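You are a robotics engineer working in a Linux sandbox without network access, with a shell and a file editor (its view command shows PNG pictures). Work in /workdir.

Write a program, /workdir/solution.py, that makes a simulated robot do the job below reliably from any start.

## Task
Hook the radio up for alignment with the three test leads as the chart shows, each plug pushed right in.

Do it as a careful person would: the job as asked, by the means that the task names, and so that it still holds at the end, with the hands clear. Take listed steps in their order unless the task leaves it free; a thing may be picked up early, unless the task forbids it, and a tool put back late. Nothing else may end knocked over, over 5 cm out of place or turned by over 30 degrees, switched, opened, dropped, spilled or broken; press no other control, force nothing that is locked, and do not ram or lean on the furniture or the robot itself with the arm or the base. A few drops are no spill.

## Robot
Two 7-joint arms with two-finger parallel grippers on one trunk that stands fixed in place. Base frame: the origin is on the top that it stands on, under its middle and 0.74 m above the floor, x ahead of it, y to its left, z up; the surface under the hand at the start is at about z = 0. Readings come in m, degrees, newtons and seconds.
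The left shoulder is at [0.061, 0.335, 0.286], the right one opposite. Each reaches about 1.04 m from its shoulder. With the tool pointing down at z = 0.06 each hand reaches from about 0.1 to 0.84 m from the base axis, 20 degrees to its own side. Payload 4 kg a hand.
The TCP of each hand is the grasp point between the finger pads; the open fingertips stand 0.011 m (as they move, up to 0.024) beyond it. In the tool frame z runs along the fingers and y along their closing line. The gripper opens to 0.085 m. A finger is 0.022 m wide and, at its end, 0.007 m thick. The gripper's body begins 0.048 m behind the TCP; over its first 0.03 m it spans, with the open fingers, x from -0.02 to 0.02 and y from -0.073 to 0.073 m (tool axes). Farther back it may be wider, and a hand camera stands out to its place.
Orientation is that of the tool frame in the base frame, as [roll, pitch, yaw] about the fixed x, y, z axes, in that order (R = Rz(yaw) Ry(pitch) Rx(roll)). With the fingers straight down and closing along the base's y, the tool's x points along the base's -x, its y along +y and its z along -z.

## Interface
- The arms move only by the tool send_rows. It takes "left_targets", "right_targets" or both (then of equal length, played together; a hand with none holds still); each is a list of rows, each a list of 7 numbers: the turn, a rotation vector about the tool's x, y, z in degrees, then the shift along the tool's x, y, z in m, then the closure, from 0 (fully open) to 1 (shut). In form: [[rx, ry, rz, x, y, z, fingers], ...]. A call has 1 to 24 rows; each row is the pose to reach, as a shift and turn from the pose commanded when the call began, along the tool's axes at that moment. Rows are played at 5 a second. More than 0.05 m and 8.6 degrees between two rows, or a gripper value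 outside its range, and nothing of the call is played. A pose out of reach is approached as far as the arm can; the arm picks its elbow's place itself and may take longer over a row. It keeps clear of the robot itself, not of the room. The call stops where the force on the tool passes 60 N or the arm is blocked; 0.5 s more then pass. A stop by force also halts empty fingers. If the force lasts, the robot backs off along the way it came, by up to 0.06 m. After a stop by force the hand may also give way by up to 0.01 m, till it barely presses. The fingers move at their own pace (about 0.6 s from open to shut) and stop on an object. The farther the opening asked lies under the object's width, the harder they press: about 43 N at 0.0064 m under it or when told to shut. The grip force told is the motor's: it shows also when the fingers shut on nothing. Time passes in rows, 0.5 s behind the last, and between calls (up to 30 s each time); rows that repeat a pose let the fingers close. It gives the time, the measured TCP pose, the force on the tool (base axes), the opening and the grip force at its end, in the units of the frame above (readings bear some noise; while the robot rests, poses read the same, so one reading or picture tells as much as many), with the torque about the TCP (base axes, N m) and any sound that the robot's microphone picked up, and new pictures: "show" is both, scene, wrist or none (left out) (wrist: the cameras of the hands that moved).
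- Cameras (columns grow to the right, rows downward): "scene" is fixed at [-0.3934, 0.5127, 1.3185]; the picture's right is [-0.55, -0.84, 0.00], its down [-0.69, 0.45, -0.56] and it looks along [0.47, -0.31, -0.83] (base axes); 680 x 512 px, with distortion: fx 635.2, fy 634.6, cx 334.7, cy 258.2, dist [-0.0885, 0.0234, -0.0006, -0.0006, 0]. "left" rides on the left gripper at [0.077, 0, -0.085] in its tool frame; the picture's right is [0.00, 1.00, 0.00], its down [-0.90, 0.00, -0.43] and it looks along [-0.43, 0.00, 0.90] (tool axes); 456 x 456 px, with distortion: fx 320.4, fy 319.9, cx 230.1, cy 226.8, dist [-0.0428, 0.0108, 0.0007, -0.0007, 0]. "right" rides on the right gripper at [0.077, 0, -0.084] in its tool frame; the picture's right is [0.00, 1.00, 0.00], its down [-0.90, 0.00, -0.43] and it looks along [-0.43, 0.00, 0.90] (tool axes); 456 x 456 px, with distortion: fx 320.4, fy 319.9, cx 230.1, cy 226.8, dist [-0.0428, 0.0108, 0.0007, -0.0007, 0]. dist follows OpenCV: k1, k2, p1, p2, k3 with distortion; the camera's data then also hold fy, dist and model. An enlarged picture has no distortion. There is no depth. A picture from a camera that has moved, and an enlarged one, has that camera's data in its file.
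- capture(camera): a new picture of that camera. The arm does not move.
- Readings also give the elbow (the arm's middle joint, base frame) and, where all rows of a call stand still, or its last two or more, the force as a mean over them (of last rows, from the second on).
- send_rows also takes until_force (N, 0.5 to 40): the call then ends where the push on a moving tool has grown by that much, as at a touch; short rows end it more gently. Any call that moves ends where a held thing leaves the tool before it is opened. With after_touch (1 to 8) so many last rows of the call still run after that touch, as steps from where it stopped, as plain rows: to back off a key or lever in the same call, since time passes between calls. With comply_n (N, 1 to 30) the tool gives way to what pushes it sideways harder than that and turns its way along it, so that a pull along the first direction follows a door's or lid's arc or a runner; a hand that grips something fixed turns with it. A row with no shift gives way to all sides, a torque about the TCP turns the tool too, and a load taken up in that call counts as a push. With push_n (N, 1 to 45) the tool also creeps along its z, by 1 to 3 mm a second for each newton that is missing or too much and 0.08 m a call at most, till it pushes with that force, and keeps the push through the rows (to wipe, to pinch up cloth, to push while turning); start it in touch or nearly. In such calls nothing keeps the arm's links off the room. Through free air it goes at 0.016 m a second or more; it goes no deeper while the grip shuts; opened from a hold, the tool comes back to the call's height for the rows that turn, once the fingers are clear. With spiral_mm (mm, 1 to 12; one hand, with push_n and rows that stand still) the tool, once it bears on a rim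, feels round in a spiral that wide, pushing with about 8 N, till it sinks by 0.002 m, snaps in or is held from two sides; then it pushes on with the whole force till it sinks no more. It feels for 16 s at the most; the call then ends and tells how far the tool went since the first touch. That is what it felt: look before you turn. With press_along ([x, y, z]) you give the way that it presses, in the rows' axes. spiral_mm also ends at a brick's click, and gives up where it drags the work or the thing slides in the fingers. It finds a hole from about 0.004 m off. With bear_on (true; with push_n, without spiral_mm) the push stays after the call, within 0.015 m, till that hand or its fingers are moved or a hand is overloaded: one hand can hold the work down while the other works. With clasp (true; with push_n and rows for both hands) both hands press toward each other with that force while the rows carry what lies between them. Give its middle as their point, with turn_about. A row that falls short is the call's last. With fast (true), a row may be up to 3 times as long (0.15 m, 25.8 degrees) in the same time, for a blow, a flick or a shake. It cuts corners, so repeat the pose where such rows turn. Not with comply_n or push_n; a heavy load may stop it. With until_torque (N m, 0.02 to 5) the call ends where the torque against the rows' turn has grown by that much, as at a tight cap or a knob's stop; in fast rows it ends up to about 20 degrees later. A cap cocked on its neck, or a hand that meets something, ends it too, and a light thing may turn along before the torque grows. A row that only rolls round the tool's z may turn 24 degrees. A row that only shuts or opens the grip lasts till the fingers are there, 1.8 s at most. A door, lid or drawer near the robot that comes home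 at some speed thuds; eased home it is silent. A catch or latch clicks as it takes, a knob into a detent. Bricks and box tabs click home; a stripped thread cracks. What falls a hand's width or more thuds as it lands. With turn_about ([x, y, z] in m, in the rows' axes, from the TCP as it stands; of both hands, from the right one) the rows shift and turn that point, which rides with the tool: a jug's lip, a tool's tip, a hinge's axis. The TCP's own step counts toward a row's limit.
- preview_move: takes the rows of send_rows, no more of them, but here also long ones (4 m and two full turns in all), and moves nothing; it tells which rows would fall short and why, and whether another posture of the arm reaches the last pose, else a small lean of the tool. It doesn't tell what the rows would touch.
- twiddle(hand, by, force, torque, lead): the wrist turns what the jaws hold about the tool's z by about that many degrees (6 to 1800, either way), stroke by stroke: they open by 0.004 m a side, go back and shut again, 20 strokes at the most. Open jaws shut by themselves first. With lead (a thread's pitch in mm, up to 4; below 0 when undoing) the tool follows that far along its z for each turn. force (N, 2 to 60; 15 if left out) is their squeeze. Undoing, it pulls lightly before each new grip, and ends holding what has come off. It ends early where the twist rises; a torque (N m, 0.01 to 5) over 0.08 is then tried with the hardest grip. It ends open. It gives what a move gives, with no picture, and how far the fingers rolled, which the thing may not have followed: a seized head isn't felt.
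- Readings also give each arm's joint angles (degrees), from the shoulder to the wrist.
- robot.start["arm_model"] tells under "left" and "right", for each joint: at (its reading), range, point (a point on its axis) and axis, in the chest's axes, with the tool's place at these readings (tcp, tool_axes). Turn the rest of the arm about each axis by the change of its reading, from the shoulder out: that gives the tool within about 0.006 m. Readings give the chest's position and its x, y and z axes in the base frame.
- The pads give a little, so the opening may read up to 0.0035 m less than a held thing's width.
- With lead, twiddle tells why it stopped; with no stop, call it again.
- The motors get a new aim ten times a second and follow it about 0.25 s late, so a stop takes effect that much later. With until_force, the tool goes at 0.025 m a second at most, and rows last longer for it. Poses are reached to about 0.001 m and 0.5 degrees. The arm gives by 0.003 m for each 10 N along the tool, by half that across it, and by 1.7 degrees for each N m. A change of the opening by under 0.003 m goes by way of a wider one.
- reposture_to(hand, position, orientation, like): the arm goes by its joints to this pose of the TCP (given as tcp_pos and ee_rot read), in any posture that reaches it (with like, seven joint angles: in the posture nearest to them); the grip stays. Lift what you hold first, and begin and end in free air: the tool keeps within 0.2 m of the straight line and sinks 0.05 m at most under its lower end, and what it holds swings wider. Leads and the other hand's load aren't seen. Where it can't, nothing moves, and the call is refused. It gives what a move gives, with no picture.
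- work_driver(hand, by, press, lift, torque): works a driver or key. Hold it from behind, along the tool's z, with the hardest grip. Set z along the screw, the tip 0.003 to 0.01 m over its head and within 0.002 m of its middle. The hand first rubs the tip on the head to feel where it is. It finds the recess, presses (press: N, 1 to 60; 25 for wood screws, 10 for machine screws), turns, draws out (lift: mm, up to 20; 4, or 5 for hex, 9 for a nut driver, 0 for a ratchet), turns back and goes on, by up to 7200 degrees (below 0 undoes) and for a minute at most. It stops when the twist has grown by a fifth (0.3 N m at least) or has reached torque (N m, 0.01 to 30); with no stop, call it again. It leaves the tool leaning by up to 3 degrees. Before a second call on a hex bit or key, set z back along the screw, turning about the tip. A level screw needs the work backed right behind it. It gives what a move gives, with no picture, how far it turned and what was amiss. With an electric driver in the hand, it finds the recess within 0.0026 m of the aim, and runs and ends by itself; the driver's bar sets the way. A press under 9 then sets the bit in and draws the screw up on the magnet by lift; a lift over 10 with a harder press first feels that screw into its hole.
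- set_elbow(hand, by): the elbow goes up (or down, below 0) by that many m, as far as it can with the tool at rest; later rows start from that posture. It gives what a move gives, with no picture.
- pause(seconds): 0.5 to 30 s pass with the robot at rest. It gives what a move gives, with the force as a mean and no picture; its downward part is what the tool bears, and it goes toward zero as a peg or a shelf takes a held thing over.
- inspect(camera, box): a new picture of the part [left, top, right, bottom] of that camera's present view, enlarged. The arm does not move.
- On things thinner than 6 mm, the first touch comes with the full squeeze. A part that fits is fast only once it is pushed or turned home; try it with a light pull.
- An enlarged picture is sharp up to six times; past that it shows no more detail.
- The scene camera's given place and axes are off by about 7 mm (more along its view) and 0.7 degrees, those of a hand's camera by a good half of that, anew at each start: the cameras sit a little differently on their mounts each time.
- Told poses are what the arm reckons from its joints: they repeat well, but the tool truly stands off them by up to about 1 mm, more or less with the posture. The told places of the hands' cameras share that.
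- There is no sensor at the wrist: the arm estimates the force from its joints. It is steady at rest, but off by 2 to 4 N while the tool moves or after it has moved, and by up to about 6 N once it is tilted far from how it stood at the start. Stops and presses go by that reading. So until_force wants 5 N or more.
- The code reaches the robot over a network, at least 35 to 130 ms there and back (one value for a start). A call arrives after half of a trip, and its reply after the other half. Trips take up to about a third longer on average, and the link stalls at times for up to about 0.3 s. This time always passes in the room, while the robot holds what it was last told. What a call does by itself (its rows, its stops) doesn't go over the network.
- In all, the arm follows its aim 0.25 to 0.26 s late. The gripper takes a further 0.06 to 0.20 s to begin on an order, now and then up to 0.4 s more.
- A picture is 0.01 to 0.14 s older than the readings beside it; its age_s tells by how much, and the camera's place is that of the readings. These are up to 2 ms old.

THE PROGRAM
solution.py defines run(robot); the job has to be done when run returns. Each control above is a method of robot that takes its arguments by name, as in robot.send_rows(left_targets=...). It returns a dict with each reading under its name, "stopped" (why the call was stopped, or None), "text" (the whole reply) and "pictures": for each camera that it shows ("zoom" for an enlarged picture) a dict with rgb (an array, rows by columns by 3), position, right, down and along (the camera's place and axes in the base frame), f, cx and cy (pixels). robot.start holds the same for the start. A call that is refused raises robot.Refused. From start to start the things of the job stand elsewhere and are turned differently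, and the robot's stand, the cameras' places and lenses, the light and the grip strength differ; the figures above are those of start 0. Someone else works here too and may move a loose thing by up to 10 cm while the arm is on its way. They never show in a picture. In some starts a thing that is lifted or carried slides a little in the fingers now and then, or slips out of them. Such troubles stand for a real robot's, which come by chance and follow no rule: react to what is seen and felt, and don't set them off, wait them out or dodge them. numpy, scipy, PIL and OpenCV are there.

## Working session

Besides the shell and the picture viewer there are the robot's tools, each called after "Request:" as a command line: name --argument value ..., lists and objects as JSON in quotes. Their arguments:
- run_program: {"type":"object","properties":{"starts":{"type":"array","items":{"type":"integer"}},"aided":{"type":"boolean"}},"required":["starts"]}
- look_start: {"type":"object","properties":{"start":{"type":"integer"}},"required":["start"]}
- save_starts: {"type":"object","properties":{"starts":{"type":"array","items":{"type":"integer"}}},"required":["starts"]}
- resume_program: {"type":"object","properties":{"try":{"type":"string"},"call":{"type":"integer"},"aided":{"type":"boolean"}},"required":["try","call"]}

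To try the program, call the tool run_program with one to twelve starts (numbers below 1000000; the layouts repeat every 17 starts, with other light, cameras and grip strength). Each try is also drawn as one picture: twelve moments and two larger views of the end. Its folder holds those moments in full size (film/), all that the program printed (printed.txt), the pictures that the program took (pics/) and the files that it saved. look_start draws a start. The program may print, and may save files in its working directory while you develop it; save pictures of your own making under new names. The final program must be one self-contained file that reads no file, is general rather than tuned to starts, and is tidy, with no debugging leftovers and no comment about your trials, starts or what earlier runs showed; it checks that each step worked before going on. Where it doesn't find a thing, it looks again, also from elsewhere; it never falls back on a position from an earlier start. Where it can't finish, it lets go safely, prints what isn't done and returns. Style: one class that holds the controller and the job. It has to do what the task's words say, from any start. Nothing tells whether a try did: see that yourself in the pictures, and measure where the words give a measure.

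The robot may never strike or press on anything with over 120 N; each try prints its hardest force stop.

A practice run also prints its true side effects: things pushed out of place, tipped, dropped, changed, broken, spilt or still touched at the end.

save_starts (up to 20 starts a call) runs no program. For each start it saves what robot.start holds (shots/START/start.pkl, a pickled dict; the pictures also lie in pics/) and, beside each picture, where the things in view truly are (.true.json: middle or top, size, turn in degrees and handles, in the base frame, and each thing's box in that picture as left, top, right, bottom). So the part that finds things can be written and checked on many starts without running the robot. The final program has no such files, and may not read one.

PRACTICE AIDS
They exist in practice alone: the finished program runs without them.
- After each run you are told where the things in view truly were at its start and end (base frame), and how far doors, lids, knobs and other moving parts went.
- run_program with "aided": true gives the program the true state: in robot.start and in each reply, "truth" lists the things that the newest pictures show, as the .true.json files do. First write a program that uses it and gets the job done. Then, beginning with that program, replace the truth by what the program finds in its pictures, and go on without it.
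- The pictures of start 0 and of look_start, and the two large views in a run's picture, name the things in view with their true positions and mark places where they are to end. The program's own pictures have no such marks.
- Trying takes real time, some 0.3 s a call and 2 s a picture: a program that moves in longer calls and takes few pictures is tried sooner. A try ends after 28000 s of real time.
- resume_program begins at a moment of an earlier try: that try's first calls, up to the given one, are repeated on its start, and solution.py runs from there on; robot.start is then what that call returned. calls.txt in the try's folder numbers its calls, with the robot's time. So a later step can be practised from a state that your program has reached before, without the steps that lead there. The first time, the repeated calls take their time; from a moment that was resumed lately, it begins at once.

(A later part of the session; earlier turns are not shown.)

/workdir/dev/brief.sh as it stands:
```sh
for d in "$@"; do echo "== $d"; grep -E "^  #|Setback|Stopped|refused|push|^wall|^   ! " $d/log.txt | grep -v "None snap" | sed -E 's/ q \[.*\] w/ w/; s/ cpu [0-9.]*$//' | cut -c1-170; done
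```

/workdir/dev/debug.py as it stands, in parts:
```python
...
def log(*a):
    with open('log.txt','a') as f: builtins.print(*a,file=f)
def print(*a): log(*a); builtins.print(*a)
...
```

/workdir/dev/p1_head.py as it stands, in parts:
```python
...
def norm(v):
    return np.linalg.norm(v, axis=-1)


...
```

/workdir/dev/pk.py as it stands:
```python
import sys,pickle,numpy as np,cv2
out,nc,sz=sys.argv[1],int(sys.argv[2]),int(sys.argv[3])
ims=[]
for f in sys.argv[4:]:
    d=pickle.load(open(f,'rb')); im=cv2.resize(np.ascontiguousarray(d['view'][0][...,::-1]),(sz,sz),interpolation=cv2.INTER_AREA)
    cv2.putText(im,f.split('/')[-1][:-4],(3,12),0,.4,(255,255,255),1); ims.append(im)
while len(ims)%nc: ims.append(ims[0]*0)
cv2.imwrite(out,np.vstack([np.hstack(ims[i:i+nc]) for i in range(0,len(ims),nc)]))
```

Request:
run_program --starts '[102,120,139,157,175,194,212,230,250,268,286,83]' --aided true

```text
start 102: the program ran to its end; ended at 519 s after 313 calls; force stops 0; side effects: none; picture: runs/020_start102/film.png
truly, at the start (base frame, m): red test lead middle [0.27, 0.414, 0.003]; red plug middle [0.16, 0.415, 0.007], turned -88.0 degrees; red plug middle [0.162, 0.36, 0.007], turned -88.0 degrees; yellow test lead middle [0.376, 0.29, 0.003]; yellow plug middle [0.282, 0.374, 0.007], turned -120.0 degrees; yellow plug middle [0.255, 0.326, 0.007], turned -120.0 degrees; blue test lead middle [0.401, -0.556, 0.003]; blue plug middle [0.278, -0.527, 0.007], turned -91.0 degrees; blue plug middle [0.278, -0.582, 0.007], turned -91.0 degrees; hook-up chart middle [0.446, -0.091, 0.133], turned -89.0 degrees; signal generator middle [0.239, 0.155, 0.046], turned -92.0 degrees; portable radio middle [0.234, -0.025, 0.046], turned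 -92.0 degrees; output meter middle [0.229, -0.22, 0.046], turned -92.0 degrees; test board middle [0.232, -0.113, 0.006], turned -92.0 degrees; test speaker middle [0.225, -0.39, 0.04], turned -92.0 degrees
truly, at the end (base frame, m): red test lead middle [0.244, 0.066, 0.1]; red plug middle [0.198, 0.118, 0.084], turned 111.0 degrees; red plug middle [0.196, 0.036, 0.084], turned 15.0 degrees; yellow test lead middle [0.242, -0.156, 0.105]; yellow plug middle [0.193, -0.084, 0.074], turned 141.0 degrees; yellow plug middle [0.189, -0.219, 0.074], turned 28.0 degrees; blue test lead middle [0.239, -0.325, 0.102]; blue plug middle [0.188, -0.279, 0.074], turned 170.0 degrees; blue plug middle [0.185, -0.389, 0.074], turned 39.0 degrees; test speaker middle [0.225, -0.39, 0.04], turned -92.0 degrees; output meter middle [0.229, -0.22, 0.046], turned -91.0 degrees; signal generator middle [0.239, 0.155, 0.046], turned -91.0 degrees
All six plugs are in.

start 120: the program ran to its end; ended at 373 s after 227 calls; force stops 0; side effects: none; picture: runs/020_start120/film.png
truly, at the start (base frame, m): red test lead middle [0.378, 0.461, 0.003]; red plug middle [0.264, 0.485, 0.007], turned -89.0 degrees; red plug middle [0.265, 0.43, 0.007], turned -89.0 degrees; yellow test lead middle [0.472, 0.406, 0.003]; yellow plug middle [0.347, 0.419, 0.007], turned -85.0 degrees; yellow plug middle [0.353, 0.365, 0.007], turned -83.0 degrees; blue test lead middle [0.246, -0.508, 0.003]; blue plug middle [0.117, -0.516, 0.007], turned -63.0 degrees; blue plug middle [0.142, -0.565, 0.007], turned -63.0 degrees; test speaker middle [0.225, -0.4, 0.04], turned -90.0 degrees; signal generator middle [0.222, 0.145, 0.046], turned -90.0 degrees; hook-up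 chart middle [0.44, -0.143, 0.133], turned -91.0 degrees; portable radio middle [0.223, -0.035, 0.046], turned -90.0 degrees
truly, at the end (base frame, m): red test lead middle [0.121, 0.053, 0.106]; red plug middle [0.183, 0.107, 0.084], turned -69.0 degrees; red plug middle [0.183, 0.025, 0.084], turned -120.0 degrees; yellow test lead middle [0.235, -0.165, 0.105]; yellow plug middle [0.183, -0.095, 0.074], turned 141.0 degrees; yellow plug middle [0.184, -0.23, 0.074], turned 36.0 degrees; blue test lead middle [0.231, -0.34, 0.1]; blue plug middle [0.184, -0.29, 0.074], turned 126.0 degrees; blue plug middle [0.185, -0.4, 0.074], turned 39.0 degrees; test speaker middle [0.225, -0.4, 0.04], turned -90.0 degrees; output meter middle [0.224, -0.23, 0.046], turned -90.0 degrees; hook-up chart middle [0.44, -0.143, 0.133], turned -91.0 degrees; signal generator middle [0.222, 0.145, 0.046], turned -90.0 degrees
All six plugs are in.

start 139: the program ran to its end; ended at 410 s after 231 calls; force stops 0; side effects: none; picture: runs/020_start139/film.png
truly, at the start (base frame, m): red test lead middle [0.362, 0.56, 0.004]; red plug middle [0.251, 0.602, 0.007], turned -102.0 degrees; red plug middle [0.249, 0.554, 0.007], turned -102.0 degrees; yellow test lead middle [0.274, 0.562, 0.003]; yellow plug middle [0.152, 0.526, 0.007], turned -61.0 degrees; yellow plug middle [0.179, 0.478, 0.007], turned -61.0 degrees; blue test lead middle [0.467, -0.418, 0.003]; blue plug middle [0.342, -0.44, 0.007], turned -68.0 degrees; blue plug middle [0.363, -0.491, 0.007], turned -68.0 degrees; hook-up chart middle [0.44, 0.068, 0.133], turned -89.0 degrees; portable radio middle [0.229, 0.077, 0.046], turned -91.0 degrees; output meter middle [0.225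, -0.117, 0.046], turned -91.0 degrees; test board middle [0.227, -0.01, 0.006], turned -91.0 degrees; signal generator middle [0.234, 0.257, 0.046], turned -91.0 degrees; folded blue t-shirt middle [0.239, 0.938, 0.029], turned -89.0 degrees; test speaker middle [0.221, -0.287, 0.04], turned -91.0 degrees
truly, at the end (base frame, m): red test lead middle [0.242, 0.17, 0.102]; red plug middle [0.192, 0.22, 0.084], turned 111.0 degrees; red plug middle [0.191, 0.138, 0.084], turned -10.0 degrees; yellow test lead middle [0.235, -0.052, 0.106]; yellow plug middle [0.188, 0.018, 0.074], turned 121.0 degrees; yellow plug middle [0.185, -0.117, 0.074], turned 35.0 degrees; blue test lead middle [0.232, -0.224, 0.102]; blue plug middle [0.183, -0.177, 0.074], turned 177.0 degrees; blue plug middle [0.18, -0.287, 0.074], turned 59.0 degrees; test speaker middle [0.22, -0.288, 0.04], turned -91.0 degrees; signal generator middle [0.233, 0.257, 0.046], turned -91.0 degrees
All six plugs are in.

start 157: the program ran to its end; ended at 410 s after 224 calls; force stops 0; side effects: none; picture: runs/020_start157/film.png
truly, at the start (base frame, m): red test lead middle [0.426, 0.591, 0.003]; red plug middle [0.31, 0.602, 0.007], turned -82.0 degrees; red plug middle [0.318, 0.548, 0.007], turned -82.0 degrees; yellow test lead middle [0.454, 0.477, 0.003]; yellow plug middle [0.327, 0.473, 0.007], turned -75.0 degrees; yellow plug middle [0.341, 0.419, 0.007], turned -75.0 degrees; blue test lead middle [0.438, -0.527, 0.003]; blue plug middle [0.33, -0.462, 0.007], turned -108.0 degrees; blue plug middle [0.312, -0.514, 0.007], turned -108.0 degrees; hook-up chart middle [0.444, 0.137, 0.133], turned -91.0 degrees; output meter middle [0.231, -0.116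, 0.046], turned -89.0 degrees; portable radio middle [0.229, 0.079, 0.046], turned -89.0 degrees; test board middle [0.23, -0.009, 0.006], turned -89.0 degrees; signal generator middle [0.227, 0.259, 0.046], turned -89.0 degrees; test speaker middle [0.233, -0.286, 0.04], turned -89.0 degrees
truly, at the end (base frame, m): red test lead middle [0.24, 0.17, 0.101]; red plug middle [0.188, 0.221, 0.084], turned 122.0 degrees; red plug middle [0.189, 0.139, 0.084], turned 2.0 degrees; yellow test lead middle [0.238, -0.049, 0.106]; yellow plug middle [0.19, 0.019, 0.074], turned 120.0 degrees; yellow plug middle [0.191, -0.116, 0.074], turned 32.0 degrees; blue test lead middle [0.242, -0.225, 0.102]; blue plug middle [0.192, -0.176, 0.074], turned -179.0 degrees; blue plug middle [0.193, -0.286, 0.074], turned 58.0 degrees; test speaker middle [0.233, -0.286, 0.04], turned -89.0 degrees; signal generator middle [0.227, 0.259, 0.046], turned -89.0 degrees; hook-up chart middle [0.444, 0.137, 0.133], turned -91.0 degrees
All six plugs are in.

start 175: the program ran to its end; ended at 410 s after 239 calls; force stops 0; side effects: none; picture: runs/020_start175/film.png
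truly, at the start (base frame, m): red test lead middle [0.308, 0.588, 0.003]; red plug middle [0.197, 0.621, 0.007], turned -93.0 degrees; red plug middle [0.194, 0.566, 0.007], turned -93.0 degrees; yellow test lead middle [0.32, 0.427, 0.003]; yellow plug middle [0.22, 0.504, 0.007], turned -115.0 degrees; yellow plug middle [0.196, 0.455, 0.007], turned -115.0 degrees; blue test lead middle [0.293, -0.478, 0.003]; blue plug middle [0.175, -0.432, 0.007], turned -99.0 degrees; hook-up chart middle [0.453, 0.086, 0.133], turned -92.0 degrees; portable radio middle [0.225, 0.095, 0.046], turned -90.0 degrees; output meter middle [0.225, -0.1, 0.046], turned -90.0 degrees; test board middle [0.225, 0.007, 0.006], turned -90.0 degrees; folded blue t-shirt middle [0.239, 0.938, 0.029], turned -89.0 degrees; signal generator middle [0.225, 0.275, 0.046], turned -90.0 degrees; folded blue t-shirt middle [0.246, 0.941, 0.009], turned -91.0 degrees; test speaker middle [0.224, -0.27, 0.04], turned -90.0 degrees
truly, at the end (base frame, m): red test lead middle [0.234, 0.192, 0.102]; red plug middle [0.185, 0.237, 0.084], turned 111.0 degrees; red plug middle [0.185, 0.155, 0.084], turned 20.0 degrees; yellow test lead middle [0.232, -0.032, 0.106]; yellow plug middle [0.184, 0.035, 0.074], turned 121.0 degrees; yellow plug middle [0.185, -0.1, 0.074], turned 42.0 degrees; blue test lead middle [0.233, -0.207, 0.102]; blue plug middle [0.184, -0.16, 0.074], turned 171.0 degrees; blue plug middle [0.184, -0.27, 0.074], turned 68.0 degrees; signal generator middle [0.225, 0.275, 0.046], turned -90.0 degrees; test speaker middle [0.224, -0.27, 0.04], turned -90.0 degrees
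All six plugs are in.

start 194: the program ran to its end; ended at 405 s after 243 calls; force stops 0; side effects: none; picture: runs/020_start194/film.png
truly, at the start (base frame, m): red test lead middle [0.226, 0.603, 0.003]; red plug middle [0.132, 0.673, 0.007], turned -113.0 degrees; red plug middle [0.111, 0.622, 0.007], turned -113.0 degrees; yellow test lead middle [0.48, 0.504, 0.003]; yellow plug middle [0.389, 0.592, 0.007], turned -121.0 degrees; yellow plug middle [0.36, 0.545, 0.007], turned -121.0 degrees; blue test lead middle [0.473, -0.362, 0.003]; blue plug middle [0.349, -0.34, 0.007], turned -88.0 degrees; blue plug middle [0.351, -0.395, 0.007], turned -88.0 degrees; hook-up chart middle [0.436, 0.136, 0.133], turned -88.0 degrees; output meter middle [0.23, 0.013, 0.046], turned -90.0 degrees; portable radio middle [0.23, 0.208, 0.046], turned -90.0 degrees; test board middle [0.23, 0.12, 0.006], turned -90.0 degrees; test speaker middle [0.23, -0.157, 0.04], turned -90.0 degrees; signal generator middle [0.23, 0.388, 0.046], turned -90.0 degrees
truly, at the end (base frame, m): red test lead middle [0.243, 0.304, 0.102]; red plug middle [0.19, 0.35, 0.084], turned 141.0 degrees; red plug middle [0.19, 0.268, 0.084], turned -31.0 degrees; yellow test lead middle [0.228, 0.075, 0.101]; yellow plug middle [0.19, 0.148, 0.074], turned 111.0 degrees; yellow plug middle [0.19, 0.013, 0.074], turned 71.0 degrees; blue test lead middle [0.238, -0.097, 0.101]; blue plug middle [0.19, -0.047, 0.074], turned 147.0 degrees; blue plug middle [0.19, -0.157, 0.074], turned 59.0 degrees; signal generator middle [0.23, 0.388, 0.046], turned -90.0 degrees; test speaker middle [0.23, -0.157, 0.04], turned -90.0 degrees; portable radio middle [0.23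, 0.208, 0.046], turned -90.0 degrees; hook-up chart middle [0.436, 0.136, 0.133], turned -88.0 degrees
All six plugs are in.

start 212: the program ran to its end; ended at 417 s after 236 calls; force stops 0; side effects: none; picture: runs/020_start212/film.png
truly, at the start (base frame, m): red test lead middle [0.433, 0.63, 0.003]; red plug middle [0.335, 0.693, 0.007], turned -109.0 degrees; red plug middle [0.317, 0.641, 0.007], turned -109.0 degrees; yellow test lead middle [0.242, 0.581, 0.003]; yellow plug middle [0.121, 0.618, 0.007], turned -94.0 degrees; yellow plug middle [0.116, 0.563, 0.007], turned -94.0 degrees; blue test lead middle [0.458, -0.373, 0.003]; blue plug middle [0.349, -0.31, 0.007], turned -108.0 degrees; blue plug middle [0.332, -0.362, 0.007], turned -108.0 degrees; hook-up chart middle [0.449, 0.125, 0.133], turned -96.0 degrees; output meter middle [0.229, -0.03, 0.046], turned -89.0 degrees; portable radio middle [0.226, 0.165, 0.046], turned -89.0 degrees; test board middle [0.227, 0.077, 0.006], turned -89.0 degrees; folded blue t-shirt middle [0.239, 1.038, 0.029], turned -89.0 degrees; test speaker middle [0.231, -0.2, 0.04], turned -89.0 degrees; folded blue t-shirt middle [0.246, 1.041, 0.009], turned -91.0 degrees
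truly, at the end (base frame, m): red test lead middle [0.237, 0.255, 0.102]; red plug middle [0.184, 0.307, 0.084], turned 121.0 degrees; red plug middle [0.185, 0.225, 0.084], turned 2.0 degrees; yellow test lead middle [0.224, 0.036, 0.1]; yellow plug middle [0.187, 0.105, 0.074], turned 111.0 degrees; yellow plug middle [0.189, -0.03, 0.074], turned 57.0 degrees; blue test lead middle [0.238, -0.139, 0.101]; blue plug middle [0.19, -0.09, 0.074], turned 150.0 degrees; blue plug middle [0.191, -0.2, 0.074], turned 69.0 degrees; signal generator middle [0.223, 0.346, 0.046], turned -89.0 degrees; test speaker middle [0.231, -0.199, 0.04], turned -89.0 degrees; portable radio middle [0.226, 0.166, 0.046], turned -89.0 degrees; hook-up chart middle [0.449, 0.125, 0.133], turned -96.0 degrees
All six plugs are in.

start 230: the program ran to its end; ended at 424 s after 259 calls; force stops 0; side effects: none; picture: runs/020_start230/film.png
truly, at the start (base frame, m): red test lead middle [0.368, 0.55, 0.004]; red plug middle [0.258, 0.509, 0.007], turned -56.0 degrees; red plug middle [0.29, 0.465, 0.007], turned -55.0 degrees; yellow test lead middle [0.294, 0.457, 0.003]; yellow plug middle [0.176, 0.412, 0.007], turned -57.0 degrees; yellow plug middle [0.206, 0.366, 0.007], turned -57.0 degrees; blue test lead middle [0.384, -0.591, 0.003]; blue plug middle [0.295, -0.502, 0.007], turned -122.0 degrees; blue plug middle [0.266, -0.549, 0.007], turned -122.0 degrees; hook-up chart middle [0.446, -0.121, 0.133], turned -91.0 degrees; signal generator middle [0.231, 0.185, 0.046], turned -90.0 degrees; output meter middle [0.229, -0.19, 0.046], turned -90.0 degrees; portable radio middle [0.23, 0.005, 0.046], turned -90.0 degrees; test board middle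 [0.23, -0.083, 0.006], turned -90.0 degrees; test speaker middle [0.228, -0.36, 0.04], turned -90.0 degrees
truly, at the end (base frame, m): red test lead middle [0.235, 0.099, 0.099]; red plug middle [0.191, 0.065, 0.084], turned 50.0 degrees; yellow test lead middle [0.239, -0.125, 0.104]; yellow plug middle [0.19, -0.055, 0.074], turned 142.0 degrees; yellow plug middle [0.189, -0.19, 0.074], turned 44.0 degrees; blue test lead middle [0.241, -0.295, 0.102]; blue plug middle [0.188, -0.25, 0.074], turned 178.0 degrees; blue plug middle [0.188, -0.36, 0.074], turned 38.0 degrees; test speaker middle [0.228, -0.36, 0.04], turned -90.0 degrees; output meter middle [0.229, -0.191, 0.046], turned -90.0 degrees; signal generator middle [0.231, 0.185, 0.046], turned -90.0 degrees; hook-up chart middle [0.446, -0.121, 0.133], turned -91.0 degrees
All six plugs are in.

start 250: the program ran to its end; ended at 378 s after 234 calls; force stops 0; side effects: none; picture: runs/020_start250/film.png
truly, at the start (base frame, m): red test lead middle [0.236, 0.251, 0.003]; yellow test lead middle [0.452, 0.242, 0.003]; yellow plug middle [0.353, 0.32, 0.007], turned -115.0 degrees; yellow plug middle [0.329, 0.27, 0.007], turned -115.0 degrees; blue test lead middle [0.382, -0.614, 0.003]; blue plug middle [0.26, -0.648, 0.007], turned -62.0 degrees; blue plug middle [0.286, -0.697, 0.007], turned -62.0 degrees; hook-up chart middle [0.435, -0.148, 0.133], turned -93.0 degrees; test speaker middle [0.225, -0.473, 0.04], turned -90.0 degrees; signal generator middle [0.222, 0.072, 0.046], turned -90.0 degrees; portable radio middle [0.223, -0.108, 0.046], turned -90.0 degrees
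truly, at the end (base frame, m): red test lead middle [0.231, -0.005, 0.099]; red plug middle [0.182, 0.034, 0.084], turned 120.0 degrees; red plug middle [0.183, -0.048, 0.084], turned 34.0 degrees; yellow test lead middle [0.238, -0.242, 0.104]; yellow plug middle [0.183, -0.168, 0.074], turned 170.0 degrees; yellow plug middle [0.184, -0.303, 0.074], turned 23.0 degrees; blue test lead middle [0.234, -0.408, 0.102]; blue plug middle [0.184, -0.363, 0.074], turned 151.0 degrees; blue plug middle [0.185, -0.473, 0.074], turned 39.0 degrees; test speaker middle [0.225, -0.473, 0.04], turned -90.0 degrees; output meter middle [0.224, -0.303, 0.046], turned -90.0 degrees; hook-up chart middle [0.435, -0.148, 0.133], turned -93.0 degrees; test board middle [0.223, -0.196, 0.006], turned -90.0 degrees; folded blue t-shirt middle [0.239, 0.738, 0.029], turned -89.0 degrees; yellow polishing cloth middle [0.569, 0.56, 0.017], its own corners [[0.551, 0.566, 0.001], [0.525, 0.49, 0.001], [0.629, 0.551, 0.001], [0.66, 0.613, 0.001]], 22% lying open
All six plugs are in.

start 268: the program ran to its end; ended at 402 s after 226 calls; force stops 0; side effects: none; picture: runs/020_start268/film.png
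truly, at the start (base frame, m): red test lead middle [0.351, 0.512, 0.003]; red plug middle [0.274, 0.601, 0.007], turned -125.0 degrees; red plug middle [0.243, 0.556, 0.007], turned -125.0 degrees; yellow test lead middle [0.371, 0.406, 0.003]; yellow plug middle [0.263, 0.472, 0.007], turned -109.0 degrees; yellow plug middle [0.245, 0.42, 0.007], turned -109.0 degrees; blue test lead middle [0.314, -0.448, 0.003]; blue plug middle [0.191, -0.478, 0.007], turned -64.0 degrees; blue plug middle [0.215, -0.528, 0.007], turned -64.0 degrees; test speaker middle [0.232, -0.282, 0.04], turned -89.0 degrees; signal generator middle [0.223, 0.263, 0.046], turned -89.0 degrees
truly, at the end (base frame, m): red test lead middle [0.231, 0.188, 0.102]; red plug middle [0.184, 0.224, 0.084], turned 112.0 degrees; red plug middle [0.185, 0.142, 0.084], turned -25.0 degrees; yellow test lead middle [0.236, -0.044, 0.106]; yellow plug middle [0.187, 0.022, 0.074], turned 120.0 degrees; yellow plug middle [0.189, -0.113, 0.074], turned 32.0 degrees; blue test lead middle [0.242, -0.22, 0.103]; blue plug middle [0.191, -0.173, 0.074], turned -165.0 degrees; blue plug middle [0.192, -0.283, 0.074], turned 60.0 degrees; test speaker middle [0.232, -0.282, 0.04], turned -89.0 degrees; signal generator middle [0.223, 0.263, 0.046], turned -89.0 degrees
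All six plugs are in.

start 286: the program ran to its end; ended at 391 s after 228 calls; force stops 0; side effects: none; picture: runs/020_start286/film.png
truly, at the start (base frame, m): red test lead middle [0.393, 0.42, 0.003]; red plug middle [0.316, 0.507, 0.007], turned -125.0 degrees; red plug middle [0.284, 0.462, 0.007], turned -125.0 degrees; yellow test lead middle [0.382, 0.291, 0.003]; yellow plug middle [0.286, 0.374, 0.007], turned -118.0 degrees; yellow plug middle [0.26, 0.325, 0.007], turned -118.0 degrees; blue test lead middle [0.25, -0.517, 0.003]; blue plug middle [0.135, -0.568, 0.007], turned -54.0 degrees; blue plug middle [0.167, -0.613, 0.007], turned -54.0 degrees; signal generator middle [0.227, 0.182, 0.046], turned -90.0 degrees; hook-up chart middle [0.448, -0.016, 0.133], turned -97.0 degrees; test speaker middle [0.224, -0.363, 0.04], turned -90.0 degrees; portable radio middle [0.226, 0.002, 0.046], turned -90.0 degrees
truly, at the end (base frame, m): red test lead middle [0.23, 0.097, 0.1]; red plug middle [0.187, 0.144, 0.084], turned 111.0 degrees; red plug middle [0.186, 0.062, 0.084], turned 60.0 degrees; yellow test lead middle [0.234, -0.128, 0.105]; yellow plug middle [0.185, -0.058, 0.074], turned 131.0 degrees; yellow plug middle [0.185, -0.193, 0.074], turned 36.0 degrees; blue test lead middle [0.236, -0.301, 0.102]; blue plug middle [0.184, -0.253, 0.074], turned -153.0 degrees; blue plug middle [0.183, -0.363, 0.074], turned 39.0 degrees; test speaker middle [0.223, -0.363, 0.04], turned -90.0 degrees; output meter middle [0.224, -0.193, 0.046], turned -90.0 degrees; signal generator middle [0.227, 0.182, 0.046], turned -90.0 degrees
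All six plugs are in.

start 83: the program ran to its end; ended at 403 s after 254 calls; force stops 0; side effects: tr blue lead is still touched; picture: runs/020_start83/film.png
truly, at the start (base frame, m): red test lead middle [0.349, 0.456, 0.003]; red plug middle [0.247, 0.511, 0.007], turned -105.0 degrees; red plug middle [0.233, 0.458, 0.007], turned -105.0 degrees; yellow test lead middle [0.401, 0.316, 0.003]; yellow plug middle [0.299, 0.392, 0.007], turned -114.0 degrees; yellow plug middle [0.277, 0.342, 0.007], turned -114.0 degrees; blue test lead middle [0.458, -0.63, 0.003]; blue plug middle [0.361, -0.55, 0.007], turned -117.0 degrees; blue plug middle [0.336, -0.599, 0.007], turned -117.0 degrees; hook-up chart middle [0.449, -0.078, 0.133], turned -93.0 degrees; signal generator middle [0.237, 0.181, 0.046], turned -90.0 degrees; output meter middle [0.235, -0.194, 0.046], turned -90.0 degrees; portable radio middle [0.236, 0.001, 0.046], turned -90.0 degrees; test board middle [0.236, -0.087, 0.006], turned -90.0 degrees; test speaker middle [0.235, -0.364, 0.04], turned -90.0 degrees
truly, at the end (base frame, m): red test lead middle [0.241, 0.094, 0.1]; red plug middle [0.196, 0.143, 0.084], turned 120.0 degrees; red plug middle [0.196, 0.061, 0.084], turned 50.0 degrees; yellow test lead middle [0.246, -0.129, 0.105]; yellow plug middle [0.196, -0.059, 0.074], turned 142.0 degrees; yellow plug middle [0.195, -0.194, 0.074], turned 36.0 degrees; blue test lead middle [0.138, -0.284, 0.113]; blue plug middle [0.195, -0.364, 0.074], turned 40.0 degrees; blue plug middle [0.195, -0.254, 0.074], turned 144.0 degrees; test speaker middle [0.235, -0.364, 0.04], turned -90.0 degrees; output meter middle [0.235, -0.194, 0.046], turned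 -90.0 degrees; signal generator middle [0.236, 0.181, 0.046], turned -90.0 degrees
All six plugs are in.
```

```bash
cd /workdir; for d in runs/020_*; do echo $d $(grep -cE "push" $d/log.txt) $(grep -c "hanging_plug" $d/log.txt) $(grep -c "look_again" $d/log.txt) $(grep wall $d/log.txt | cut -c1-10); grep -E "Setback|^   !|push (False|True False)" $d/log.txt | grep -v "None snap"; done; bash dev/brief.sh runs/020_start83 | head -22
```

```text
runs/020_start102 7 23 7 wall 1015
   push True False [ 0.1 -0.  18.4]
runs/020_start120 6 22 3 wall 766 {
runs/020_start139 6 19 3 wall 812 {
runs/020_start157 6 18 3 wall 812 {
runs/020_start175 6 25 3 wall 813 {
runs/020_start194 6 29 3 wall 832 {
runs/020_start212 6 22 3 wall 813 {
runs/020_start230 6 31 3 wall 839 {
runs/020_start250 6 27 3 wall 761 {
runs/020_start268 6 18 3 wall 822 {
runs/020_start286 6 22 3 wall 782 {
runs/020_start83 6 36 3 wall 1110
== runs/020_start83
  #0 2.5 left look over the bench [0.205 0.181 0.395] way -180 w 0.0851
  #2 6.7 right look over the bench [ 0.149 -0.179  0.384] way 180 w 0.0851
  #4 13.7 left its rest [0.3   0.451 0.339] way -90 w 0.0851
  #5 23.2 right look for the blue lead [ 0.183 -0.561  0.351] way -0 w 0.0851
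  #11 37.0 right the blue plug [ 0.399 -0.568  0.071] way -164 w 0.034
  #17 51.9 right lift the lead [ 0.281 -0.552  0.53 ] way -170 w 0.014
  #19 57.0 right offer the lead [ 0.239 -0.287  0.529] way 120 w 0.014
  #21 67.5 left watch the hanging plug [ 0.282 -0.149  0.351] way 75 w 0.0605
  #27 71.3 left the hanging plug [ 0.269 -0.207  0.244] way 77 w 0.0605
  #34 82.2 right bring its plug down [ 0.294 -0.419  0.273] way 60 w 0.014
  #37 85.3 left watch IN [ 0.234 -0.165  0.246] way 46 w 0.0147
  #39 88.9 right IN [ 0.207 -0.379  0.144] way 50 w 0.014
   push True True [-0.3  0.8 15.6]
  #57 111.3 right withdraw [ 0.238 -0.457  0.209] way 50 w 0.034
  #59 115.3 left lay out the slack [ 0.372 -0.221  0.184] way 105 w 0.014
  #60 118.4 right watch OUT [ 0.305 -0.401  0.305] way 15 w 0.034
  #62 122.4 left OUT [ 0.191 -0.238  0.148] way 100 w 0.014
   push True True [ 0.5 -0.5 15.8]
  #82 147.7 left withdraw [ 0.268 -0.088  0.289] way 100 w 0.0336
  #84 153.4 left look for the yellow lead [0.226 0.328 0.355] way 60 w 0.0851
  #89 161.6 left the yellow plug [0.345 0.373 0.068] way 155 w 0.0345
```

```bash
cd /workdir; grep -nE "STEP|look_again|push|plug \[" runs/020_start102/log.txt | grep -v see_plug | sed -E 's/ q \[.*\] w/ w/' | cut -c1-170
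```

```text
9: STEP after call 4 blue
17:  #11 34.0 right the blue plug [ 0.324 -0.58   0.068] way -180 w 0.0344 cpu 0.5
18:    look 14 look_again right [([0.278, -0.527, 0.007], 90), ([0.278, -0.582, 0.007], 90)]
21: STEP after call 17 blue
24:  #21 63.6 left watch the hanging plug [ 0.284 -0.183  0.348] way 75 w 0.0605 cpu 0.4
31:  #27 67.4 left the hanging plug [ 0.277 -0.235  0.252] way 75 w 0.0605 cpu 0.5
39: STEP after call 36 blue
65:   push True True [-0.5 -0.1 15.4]
69: STEP after call 58 blue
98:   push True True [-0.1 -2.9  9.3]
102: STEP after call 83 yellow
109:  #89 156.3 left the yellow plug [0.324 0.347 0.068] way 150 w 0.0339 cpu 0.6
110:    look 91 look_again left [([0.282, 0.374, 0.007], 90), ([0.255, 0.326, 0.007], 90)]
113: STEP after call 94 yellow
116:  #99 183.8 right watch the hanging plug [ 0.333 -0.246  0.351] way 45 w 0.0599 cpu 0.4
129:  #108 190.9 right the hanging plug [ 0.294 -0.2    0.249] way 42 w 0.0599 cpu 0.5
137: STEP after call 116 yellow
163:   push True True [-0.4 -0.3 14.9]
167: STEP after call 136 yellow
192:   push True True [-0.5 -0.4 15.3]
196: STEP after call 157 red
204:  #164 278.7 left the red plug [0.198 0.416 0.067] way -178 w 0.0336 cpu 0.6
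205:    look 167 look_again left [([0.16, 0.415, 0.007], 90), ([0.162, 0.36, 0.007], 90)]
208: STEP after call 170 red
211:  #175 304.9 right watch the hanging plug [ 0.285 -0.068  0.35 ] way 75 w 0.0599 cpu 0.4
222:  #183 311.8 right the hanging plug [ 0.29  -0.003  0.249] way 80 w 0.0599 cpu 0.6
230: STEP after call 191 red
256:   push True True [-0.3 -0.  15.3]
260: STEP after call 212 red
283:   push True False [ 0.1 -0.  18.4]
287: STEP after call 231 red
293:  #237 392.6 right the red plug [0.168 0.039 0.143] way 68 w 0.0344 cpu 0.5
294:    look 239 look_again right [([0.198, 0.118, 0.084], 0), ([0.174, 0.031, 0.075], 90)]
297: STEP after call 242 red
303: STEP after call 247 red
311:  #253 418.5 right the red plug [ 0.234 -0.017  0.143] way 20 w 0.0344 cpu 0.6
312:    look 255 look_again right [([0.198, 0.118, 0.084], 0), ([0.252, -0.026, 0.075], 90)]
315: STEP after call 258 red
321: STEP after call 263 red
326:  #268 444.9 right the red plug [ 0.238 -0.02   0.144] way 23 w 0.0336 cpu 0.7
327:    look 270 look_again right [([0.198, 0.118, 0.084], 0), ([0.254, -0.03, 0.075], 90)]
330: STEP after call 273 red
336: STEP after call 278 red
344:  #284 471.6 right the red plug [ 0.228 -0.007  0.14 ] way 39 w 0.0344 cpu 0.5
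345:    look 286 look_again right [([0.198, 0.118, 0.084], 0), ([0.253, -0.028, 0.075], 90)]
348: STEP after call 289 red
374:   push True True [-0.8 -0.3 15.1]
```

```bash
cd /workdir; sed -n '69,101p;260,380p' runs/020_start102/log.txt | sed -E 's/ q \[.*\] w/ w/; s/\(\[0.198, 0.118, 0.084\], 0\),//; s/ cpu.*//' | grep -v "^    F" | cut -c1-150
```

```text
 STEP after call 58 blue
    look 59 grips_well left [([0.212, -0.211, 0.221], 18), ([0.185, -0.389, 0.074], 1)]
      see_gripped [ 0.4  0.3 -0.2] sw -0.8 0.69
      held left slant 32.2 [11.  -2.  -0.7]
  #59 111.2 left lay out the slack [ 0.366 -0.249  0.184] way 104 w 0.0148
  #60 114.0 right watch OUT [ 0.303 -0.435  0.308] way 15 w 0.0339
    look 62 follow_instrument right 
      locate [ 0.227 -0.213 -0.367] 0.79
  #62 118.0 left OUT [ 0.188 -0.269  0.152] way 90 w 0.0148
    look 64 sight_plug left [([0.188, -0.28, 0.125], 0), ([0.185, -0.389, 0.074], 0)]
      see_gripped [-0.5 -0.1  0.4] sw 0.7 0.83
      see_socket [-0.6 -0.3 -0.2]
    look 65 sight_plug right [([0.188, -0.28, 0.125], 0), ([0.185, -0.389, 0.074], 0)]
      see_over_socket d [ 0.3 -0.1 -0.1] sw -0.5 tip [ -1.    0.5 -20.2]
      held left slant 32.5 [10.7 -2.5 -0.4]
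    look 67 sight_plug left [([0.188, -0.278, 0.112], 1), ([0.185, -0.389, 0.074], 0)]
      see_gripped [-0.4 -0.   0.1] sw 0.5 0.80
      see_socket [-0.6 -0.6 -0. ]
    look 68 sight_plug right [([0.188, -0.278, 0.112], 1), ([0.185, -0.389, 0.074], 0)]
      see_over_socket d [ 0.2 -0.  -0.1] sw -0.4 tip [ 0.9 -0.5 -7.3]
      held left slant 32.6 [10.5 -2.6 -0.3]
   ! 73 131.0 None snap 0.0148 0.0339
   push True True [-0.1 -2.9  9.3]
    look 81 seat left [([0.188, -0.279, 0.074], 1), ([0.185, -0.389, 0.074], 0)]
      see_plug [ 188.  -281.2   83.5] [ 0.01  0.06 -1.  ] 0.58
  #82 144.1 left withdraw [ 0.188 -0.115  0.225] way 90 w 0.0344
 STEP after call 212 red
    look 213 grips_well right [ ([0.279, -0.054, 0.231], 16)]
      see_gripped [-4.5  0.2  2.3] sw 2.6 0.70
      held right slant 36.2 [ 8.9 -1.3  0.6]
  #213 352.3 right lay out the slack [ 0.378 -0.021  0.184] way 120 w 0.0143
  #214 354.9 left watch AERIAL [0.249 0.261 0.261] way 45 w 0.0339
    look 216 follow_instrument left 
      locate [ 0.232 -0.029 -2.367] 0.54
  #216 360.5 right AERIAL [0.209 0.029 0.13 ] way 30 w 0.0143
    look 218 sight_plug right [ ([0.2, 0.034, 0.115], 2)]
      see_gripped [ 0.3 -0.   0. ] sw -1.2 0.73
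      see_socket [ 0.5 -0.1  0.9]
    look 219 sight_plug left [ ([0.2, 0.034, 0.115], 2)]
      see_over_socket d [ 2.6 -0.4 -0.9] sw -1.4 tip [  2.7  -1.1 -21.1]
      held right slant 33.6 [12.  -1.6 -0.8]
    look 221 sight_plug right [ ([0.197, 0.036, 0.101], 1)]
      see_gripped [-2.3  0.4  0.9] sw 1.0 0.72
      see_socket [ 0.6 -0.4  1. ]
    look 222 sight_plug left [ ([0.197, 0.036, 0.101], 1)]
      see_over_socket d [0. 0. 0.] sw -0.0 tip [-3.3  0.6 -4.8]
      held right slant 34.6 [ 9.6 -1.4  0.3]
   push True False [ 0.1 -0.  18.4]
    look 229 seat right [ ([0.176, 0.032, 0.075], 90)]
      see_plug [196.5  25.   72.9] [ 0.02 -0.02 -1.  ] 0.09
  #230 375.8 right withdraw [ 0.278 -0.108  0.233] way 31 w 0.0339
 STEP after call 231 red
  #231 378.9 left its rest [0.299 0.45  0.341] way 45 w 0.0339
  #233 384.7 right look for the red lead [ 0.226 -0.102  0.356] way -30 w 0.0851
    look 235 search right 
    look 236 search right [ ([0.174, 0.031, 0.075], 90)]
      see_plug [171.   31.3  75.1] [ 0.37 -0.93 -0.  ] 0.77
  #237 392.6 right the red plug [0.168 0.039 0.143] way 68 w 0.0344
    look 239 look_again right [ ([0.174, 0.031, 0.075], 90)]
      see_plug [174.   31.7  74.8] [ 0.37 -0.93  0.  ] 0.83
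   feel [-0.1  0.1  0. ] [-1.7 -0.9  2.1]
 STEP after call 242 red
    look 243 grips_well right [ ([0.172, 0.037, 0.152], 90)]
      see_gripped [0.9 0.1 0.7] sw 0.9 0.79
      held right slant 75.8 [5.9 0.2 0.6]
  #243 402.0 right lay the plug down [ 0.259 -0.028  0.141] way 91 w 0.014
   feel [0.8 0.2 1.6] [-1.   1.5  4.7]
 STEP after call 247 red
  #248 412.6 right look for the red lead [0.191 0.008 0.357] way 30 w 0.0851
    look 250 search right 
    look 251 search right [ ([0.252, -0.026, 0.075], 90)]
      see_plug [200.1 104.5 115. ] [-0.18  0.98  0.01] 0.21
      see_plug [201.6 103.2 119.8] [ 0.1  -0.15 -0.98] 0.33
    look 252 search right [ ([0.252, -0.026, 0.075], 90)]
      see_plug [251.7 -23.6  75.1] [ 0.94 -0.34  0.  ] 0.95
  #253 418.5 right the red plug [ 0.234 -0.017  0.143] way 20 w 0.0344
    look 255 look_again right [ ([0.252, -0.026, 0.075], 90)]
      see_plug [252.3 -25.8  75.1] [ 0.94 -0.35  0.  ] 0.92
   feel [-0.6 -0.4 -0.4] [-0.6 -0.1  1.7]
 STEP after call 258 red
    look 259 grips_well right [ ([0.24, -0.021, 0.154], 90)]
      see_gripped [-0.4 -0.1 -0.1] sw -0.3 0.81
      held right slant 59.8 [ 6.4 -0.1  0.4]
  #259 429.4 right lay the plug down [ 0.259 -0.026  0.143] way 90 w 0.014
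   feel [ 0.1  0.  -0.1] [-0.3  0.   2.2]
 STEP after call 263 red
  #264 439.1 right look for the red lead [0.217 0.04  0.355] way 60 w 0.0851
    look 266 search right 
    look 267 search right [ ([0.254, -0.03, 0.075], 90)]
      see_plug [254.9 -28.1  75. ] [ 0.92 -0.39  0.  ] 0.89
  #268 444.9 right the red plug [ 0.238 -0.02   0.144] way 23 w 0.0336
    look 270 look_again right [ ([0.254, -0.03, 0.075], 90)]
      see_plug [254.4 -29.6  75.2] [ 0.92 -0.39 -0.  ] 0.91
   feel [ 0.1  0.3 -0.7] [-0.5 -0.7  1. ]
 STEP after call 273 red
    look 274 grips_well right [ ([0.242, -0.025, 0.155], 90)]
      see_gripped [-0.3  0.2  0.2] sw -0.5 0.81
      held right slant 59.3 [6.6 0.2 0. ]
  #274 455.9 right lay the plug down [ 0.258 -0.026  0.143] way 90 w 0.014
   feel [ 0.   0.  -0.4] [ 1.  -1.5  2. ]
 STEP after call 278 red
  #279 465.8 right look for the red lead [0.217 0.04  0.355] way 60 w 0.0851
    look 281 search right 
    look 282 search right [ ([0.253, -0.028, 0.075], 90)]
      see_plug [209.3  92.2 117.8] [-0.58  0.82 -0.  ] 0.19
      see_plug [201.4 106.2 115.2] [ 0.   -0.13 -0.99] 0.41
    look 283 search right [ ([0.253, -0.028, 0.075], 90)]
      see_plug [253.3 -27.   74.8] [ 0.89 -0.45  0.  ] 0.90
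  #284 471.6 right the red plug [ 0.228 -0.007  0.14 ] way 39 w 0.0344
    look 286 look_again right [ ([0.253, -0.028, 0.075], 90)]
      see_plug [252.7 -28.6  75. ] [ 0.89 -0.45 -0.  ] 0.86
   feel [0.2 0.8 0.2] [-0.6 -0.4  0.2]
 STEP after call 289 red
    look 290 grips_well right [ ([0.238, -0.017, 0.152], 91)]
      see_gripped [0.4 0.2 1. ] sw 1.2 0.91
      held right slant 46.1 [6.5 0.2 1.4]
  #290 483.8 right lay out the slack [ 0.379 -0.022  0.184] way 120 w 0.014
  #291 487.1 left watch AERIAL [0.249 0.26  0.261] way 45 w 0.0339
    look 293 follow_instrument left 
      locate [ 0.232 -0.029 -2.367] 0.52
  #293 492.9 right AERIAL [0.213 0.028 0.127] way 30 w 0.014
    look 295 sight_plug right [ ([0.196, 0.037, 0.112], 1)]
      see_gripped [-2.2 -0.1  2.1] sw -2.0 0.85
      see_socket [0.5 0.1 0.8]
    look 296 sight_plug left [ ([0.196, 0.037, 0.112], 1)]
      see_over_socket d [ 1.6  0.1 -0.4] sw 3.5 tip [ -0.3  -1.3 -17.6]
      held right slant 47.6 [5.7 0.2 3.2]
    look 300 sight_plug right [ ([0.196, 0.037, 0.101], 1)]
      see_gripped [-2.   0.   0.6] sw -2.7 0.83
      see_socket [ 0.8 -0.2  0.5]
    look 301 sight_plug left [ ([0.196, 0.037, 0.101], 1)]
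      see_over_socket d [ 1.5  0.2 -0.3] sw 2.6 tip [-1.  -0.3 -7.1]
      held right slant 47.6 [5.3 0.7 3.6]
   ! 304 501.9 None snap 0.0339 0.014
   push True True [-0.8 -0.3 15.1]
    look 309 seat right [ ([0.196, 0.036, 0.084], 1)]
      see_plug [195.1  36.4  84. ] [ 0.  0. -1.] 0.83
  #310 511.5 right withdraw [ 0.293 -0.116  0.218] way 31 w 0.0339
  #311 514.7 left its rest [0.301 0.451 0.339] way 45 w 0.0339
  #312 519.1 right its rest [ 0.3   -0.451  0.34 ] way 90 w 0.0339
All six plugs are in.
```

```bash
cd /workdir; cat > dev/stats.py <<'E'
import re,sys,numpy as np
from collections import defaultdict
np.set_printoptions(suppress=True,precision=2,linewidth=200)
S=defaultdict(list)
nums=lambda s:[float(x) for x in re.findall(r'-?\d+\.?\d*',s)]
for d in sys.argv[1:]:
    tag='';k=0
    for l in open(d+'/log.txt'):
        w=l.split()
        if not w: continue
        if w[0]=='STEP': k=0
        if w[0]=='look': tag=w[2]; n=w[1]
        elif w[0]=='see_gripped':
            v=nums(l); k+=tag=='sight_plug'; S['gripped '+tag+(str(k) if tag=='sight_plug' else '')].append(v)
            if np.linalg.norm(v[:3])>5 or abs(v[3])>10 or v[4]<.5: print(d,n,tag,l.strip())
        elif w[0]=='see_over_socket':
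            v=nums(l); S['over'+str(k)].append(v)
            if not any(v[:3]): print(d,n,'no side view',k)
        elif w[0]=='see_socket':
            if 'None' in l: print(d,n,'no socket')
            else: S['socket'].append(nums(l))
        elif w[0]=='push': S['push'].append(nums(l))
        elif w[0]=='feel': S['feel'].append(nums(l))
        elif w[0]=='see_plug': S['plug '+tag].append(nums(l)[2:])
        elif w[0]=='locate': S['locate '+tag].append(nums(l)[-1:])
for k,v in S.items():
    v=np.array(v); print(k,len(v),'mean',v.mean(0),'sd',v.std(0),'\n    min',v.min(0),'max',v.max(0))
E
python3 dev/stats.py runs/018* runs/019_start{19,40,61} runs/020*
```

```text
runs/018_start28 144 sight_plug see_gripped [ 5.5  0.  -1. ] sw 0.7 0.82
runs/019_start40 225 grips_well see_gripped [ 1.2 -0.1 -0.7] sw 10.3 0.62
runs/019_start61 44 sight_plug see_gripped [-4.9 -0.1  2.1] sw 2.1 0.71
runs/019_start61 112 grips_well see_gripped [ 1.7 -0.1 -0.4] sw -0.4 0.45
runs/020_start102 193 grips_well see_gripped [ 4.6  0.6 -2.2] sw -3.7 0.66
runs/020_start102 213 grips_well see_gripped [-4.5  0.2  2.3] sw 2.6 0.70
runs/020_start102 222 no side view 2
runs/020_start139 139 sight_plug see_gripped [-0.1 -0.2  2. ] sw 12.7 0.73
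runs/020_start194 70 no side view 2
runs/020_start212 220 no side view 1
runs/020_start250 44 no side view 1
runs/020_start268 43 sight_plug see_gripped [-5.4 -1.3  3.5] sw -2.7 0.59
runs/020_start286 62 sight_plug see_gripped [-5.2  1.5  2.7] sw 12.5 0.56
runs/020_start83 154 sight_plug see_gripped [ 6.3  0.4 -1.1] sw 0.6 0.82
runs/020_start83 240 sight_plug see_gripped [-4.8  0.6  2.8] sw 1.3 0.72
locate survey 32 mean [0.81] sd [0.04] 
    min [0.68] max [0.87]
plug search 105 mean [13.58 -0.82  0.05 -0.02  0.85] sd [24.43  0.37  0.42  0.14  0.14] 
    min [-11.8   -1.    -0.93  -0.99   0.19] max [119.8    0.94   0.98   0.01   0.98]
plug look_again 52 mean [12.18 -0.78  0.04  0.    0.91] sd [18.14  0.46  0.42  0.    0.03] 
    min [ 6.7  -1.   -0.93 -0.    0.82] max [75.2   0.94  0.88 -0.    0.95]
feel 55 mean [-0.05  0.    0.09  0.35 -0.26  0.97] sd [0.46 0.41 0.53 1.86 1.32 1.75] 
    min [-1.5 -1.1 -0.9 -3.7 -2.8 -2.9] max [0.8 0.9 1.6 6.  2.1 7.2]
plug hanging_plug 383 mean [189.97  -0.    -0.    -1.     0.78] sd [4.94 0.04 0.05 0.01 0.06] 
    min [179.    -0.17  -0.23  -1.     0.59] max [199.2    0.1    0.17  -0.96   0.92]
gripped grips_well 148 mean [ 0.48  0.06 -0.19  0.17  0.76] sd [1.29 0.25 0.86 2.41 0.08] 
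    min [-4.5  -0.9  -2.2  -6.1   0.45] max [ 4.6   0.7   2.5  10.3   0.91]
locate follow_instrument 104 mean [0.57] sd [0.15] 
    min [0.22] max [0.83]
gripped sight_plug1 97 mean [-0.24 -0.01  0.31  0.56  0.79] sd [1.26 0.3  0.91 2.73 0.07] 
    min [-5.4  -1.3  -2.3  -9.8   0.56] max [ 3.7   1.5   3.5  12.7   0.91]
socket 194 mean [ 0.19 -0.39  0.21] sd [1.24 1.31 0.67] 
    min [-2.3 -4.2 -2.2] max [3.8 2.3 1.7]
over1 97 mean [  0.56   0.01  -0.26  -0.41   0.23  -0.17 -19.69] sd [1.75 0.32 0.63 2.36 3.22 1.55 0.94] 
    min [ -6.2  -2.   -3.4 -12.8 -14.1  -4.6 -22.9] max [  8.2   2.    1.4   8.5   8.6   4.3 -17.6]
gripped sight_plug2 97 mean [-0.49  0.    0.22  0.25  0.79] sd [1.64 0.18 0.58 1.74 0.07] 
    min [-4.9  -0.6  -1.3  -8.2   0.57] max [6.3  0.6  2.8  3.6  0.92]
over2 97 mean [ 0.68  0.01 -0.26 -0.53  0.03 -0.01 -7.06] sd [1.2  0.14 0.47 1.14 1.51 0.38 0.5 ] 
    min [-0.9 -0.8 -2.6 -3.5 -6.3 -1.  -8.6] max [ 5.   0.3  0.4  3.3  7.3  0.7 -4.8]
push 97 mean [ 0.07 -0.08 15.63] sd [0.27 0.47 0.76] 
    min [-0.8 -2.9  9.3] max [ 0.8  1.  18.4]
plug seat 97 mean [83.41  0.02  0.   -1.    0.75] sd [1.15 0.02 0.02 0.   0.12] 
    min [72.9  -0.03 -0.06 -1.    0.09] max [84.5   0.06  0.06 -1.    0.92]
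```

```bash
cd /workdir; grep -A12 "STEP.*red" runs/020_start120/log.txt | head -14 | cut -c1-150; python3 dev/pk.py dev/v.png 4 340 runs/020_start102/d21[389]* runs/020_start102/d22[12]* runs/020_start102/d067* runs/020_start102/d068* $(ls runs/020_start120/d*search* | tail -3 | head -1) && echo ok
```

```text
 STEP after call 156 red
  #156 259.3 right its rest [ 0.3  -0.45  0.34] way 0 q [  8  -7  30 106   4  80  21] w 0.0341 cpu 0.4
  #158 266.0 left look for the red lead [0.289 0.289 0.347] way 120 q [  -8   -2  -28  103    8   91 -141] w 0.0853 cpu 0.4
    look 160 search left 
    look 161 search left [([0.267, 0.502, 0.007], 90), ([0.323, 0.407, 0.007], 90)]
      see_plug [266.6 497.4   7. ] [-0.99  0.11  0.  ] 0.90
    look 162 search left [([0.267, 0.502, 0.007], 90), ([0.323, 0.407, 0.007], 90)]
      see_plug [322.6 403.6   6.8] [-0.38 -0.93 -0.  ] 0.87
  #163 272.1 left the red plug [0.301 0.494 0.07 ] way 173 q [   0   55   26   97    2   76 -150] w 0.0344 cpu 0.6
    look 165 look_again left [([0.267, 0.502, 0.007], 90), ([0.323, 0.407, 0.007], 90)]
      see_plug [266.9 500.8   6.8] [-0.99  0.1  -0.  ] 0.84
   feel [ 0.2 -0.1 -0. ] [-1.8 -0.5 -0.7]
 STEP after call 168 red
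  #168 286.5 left lift the lead [0.281 0.491 0.53 ] way -170 q [  -9  -17   23   81    0   96 -158] w 0.0139 cpu 0.7
ok
```

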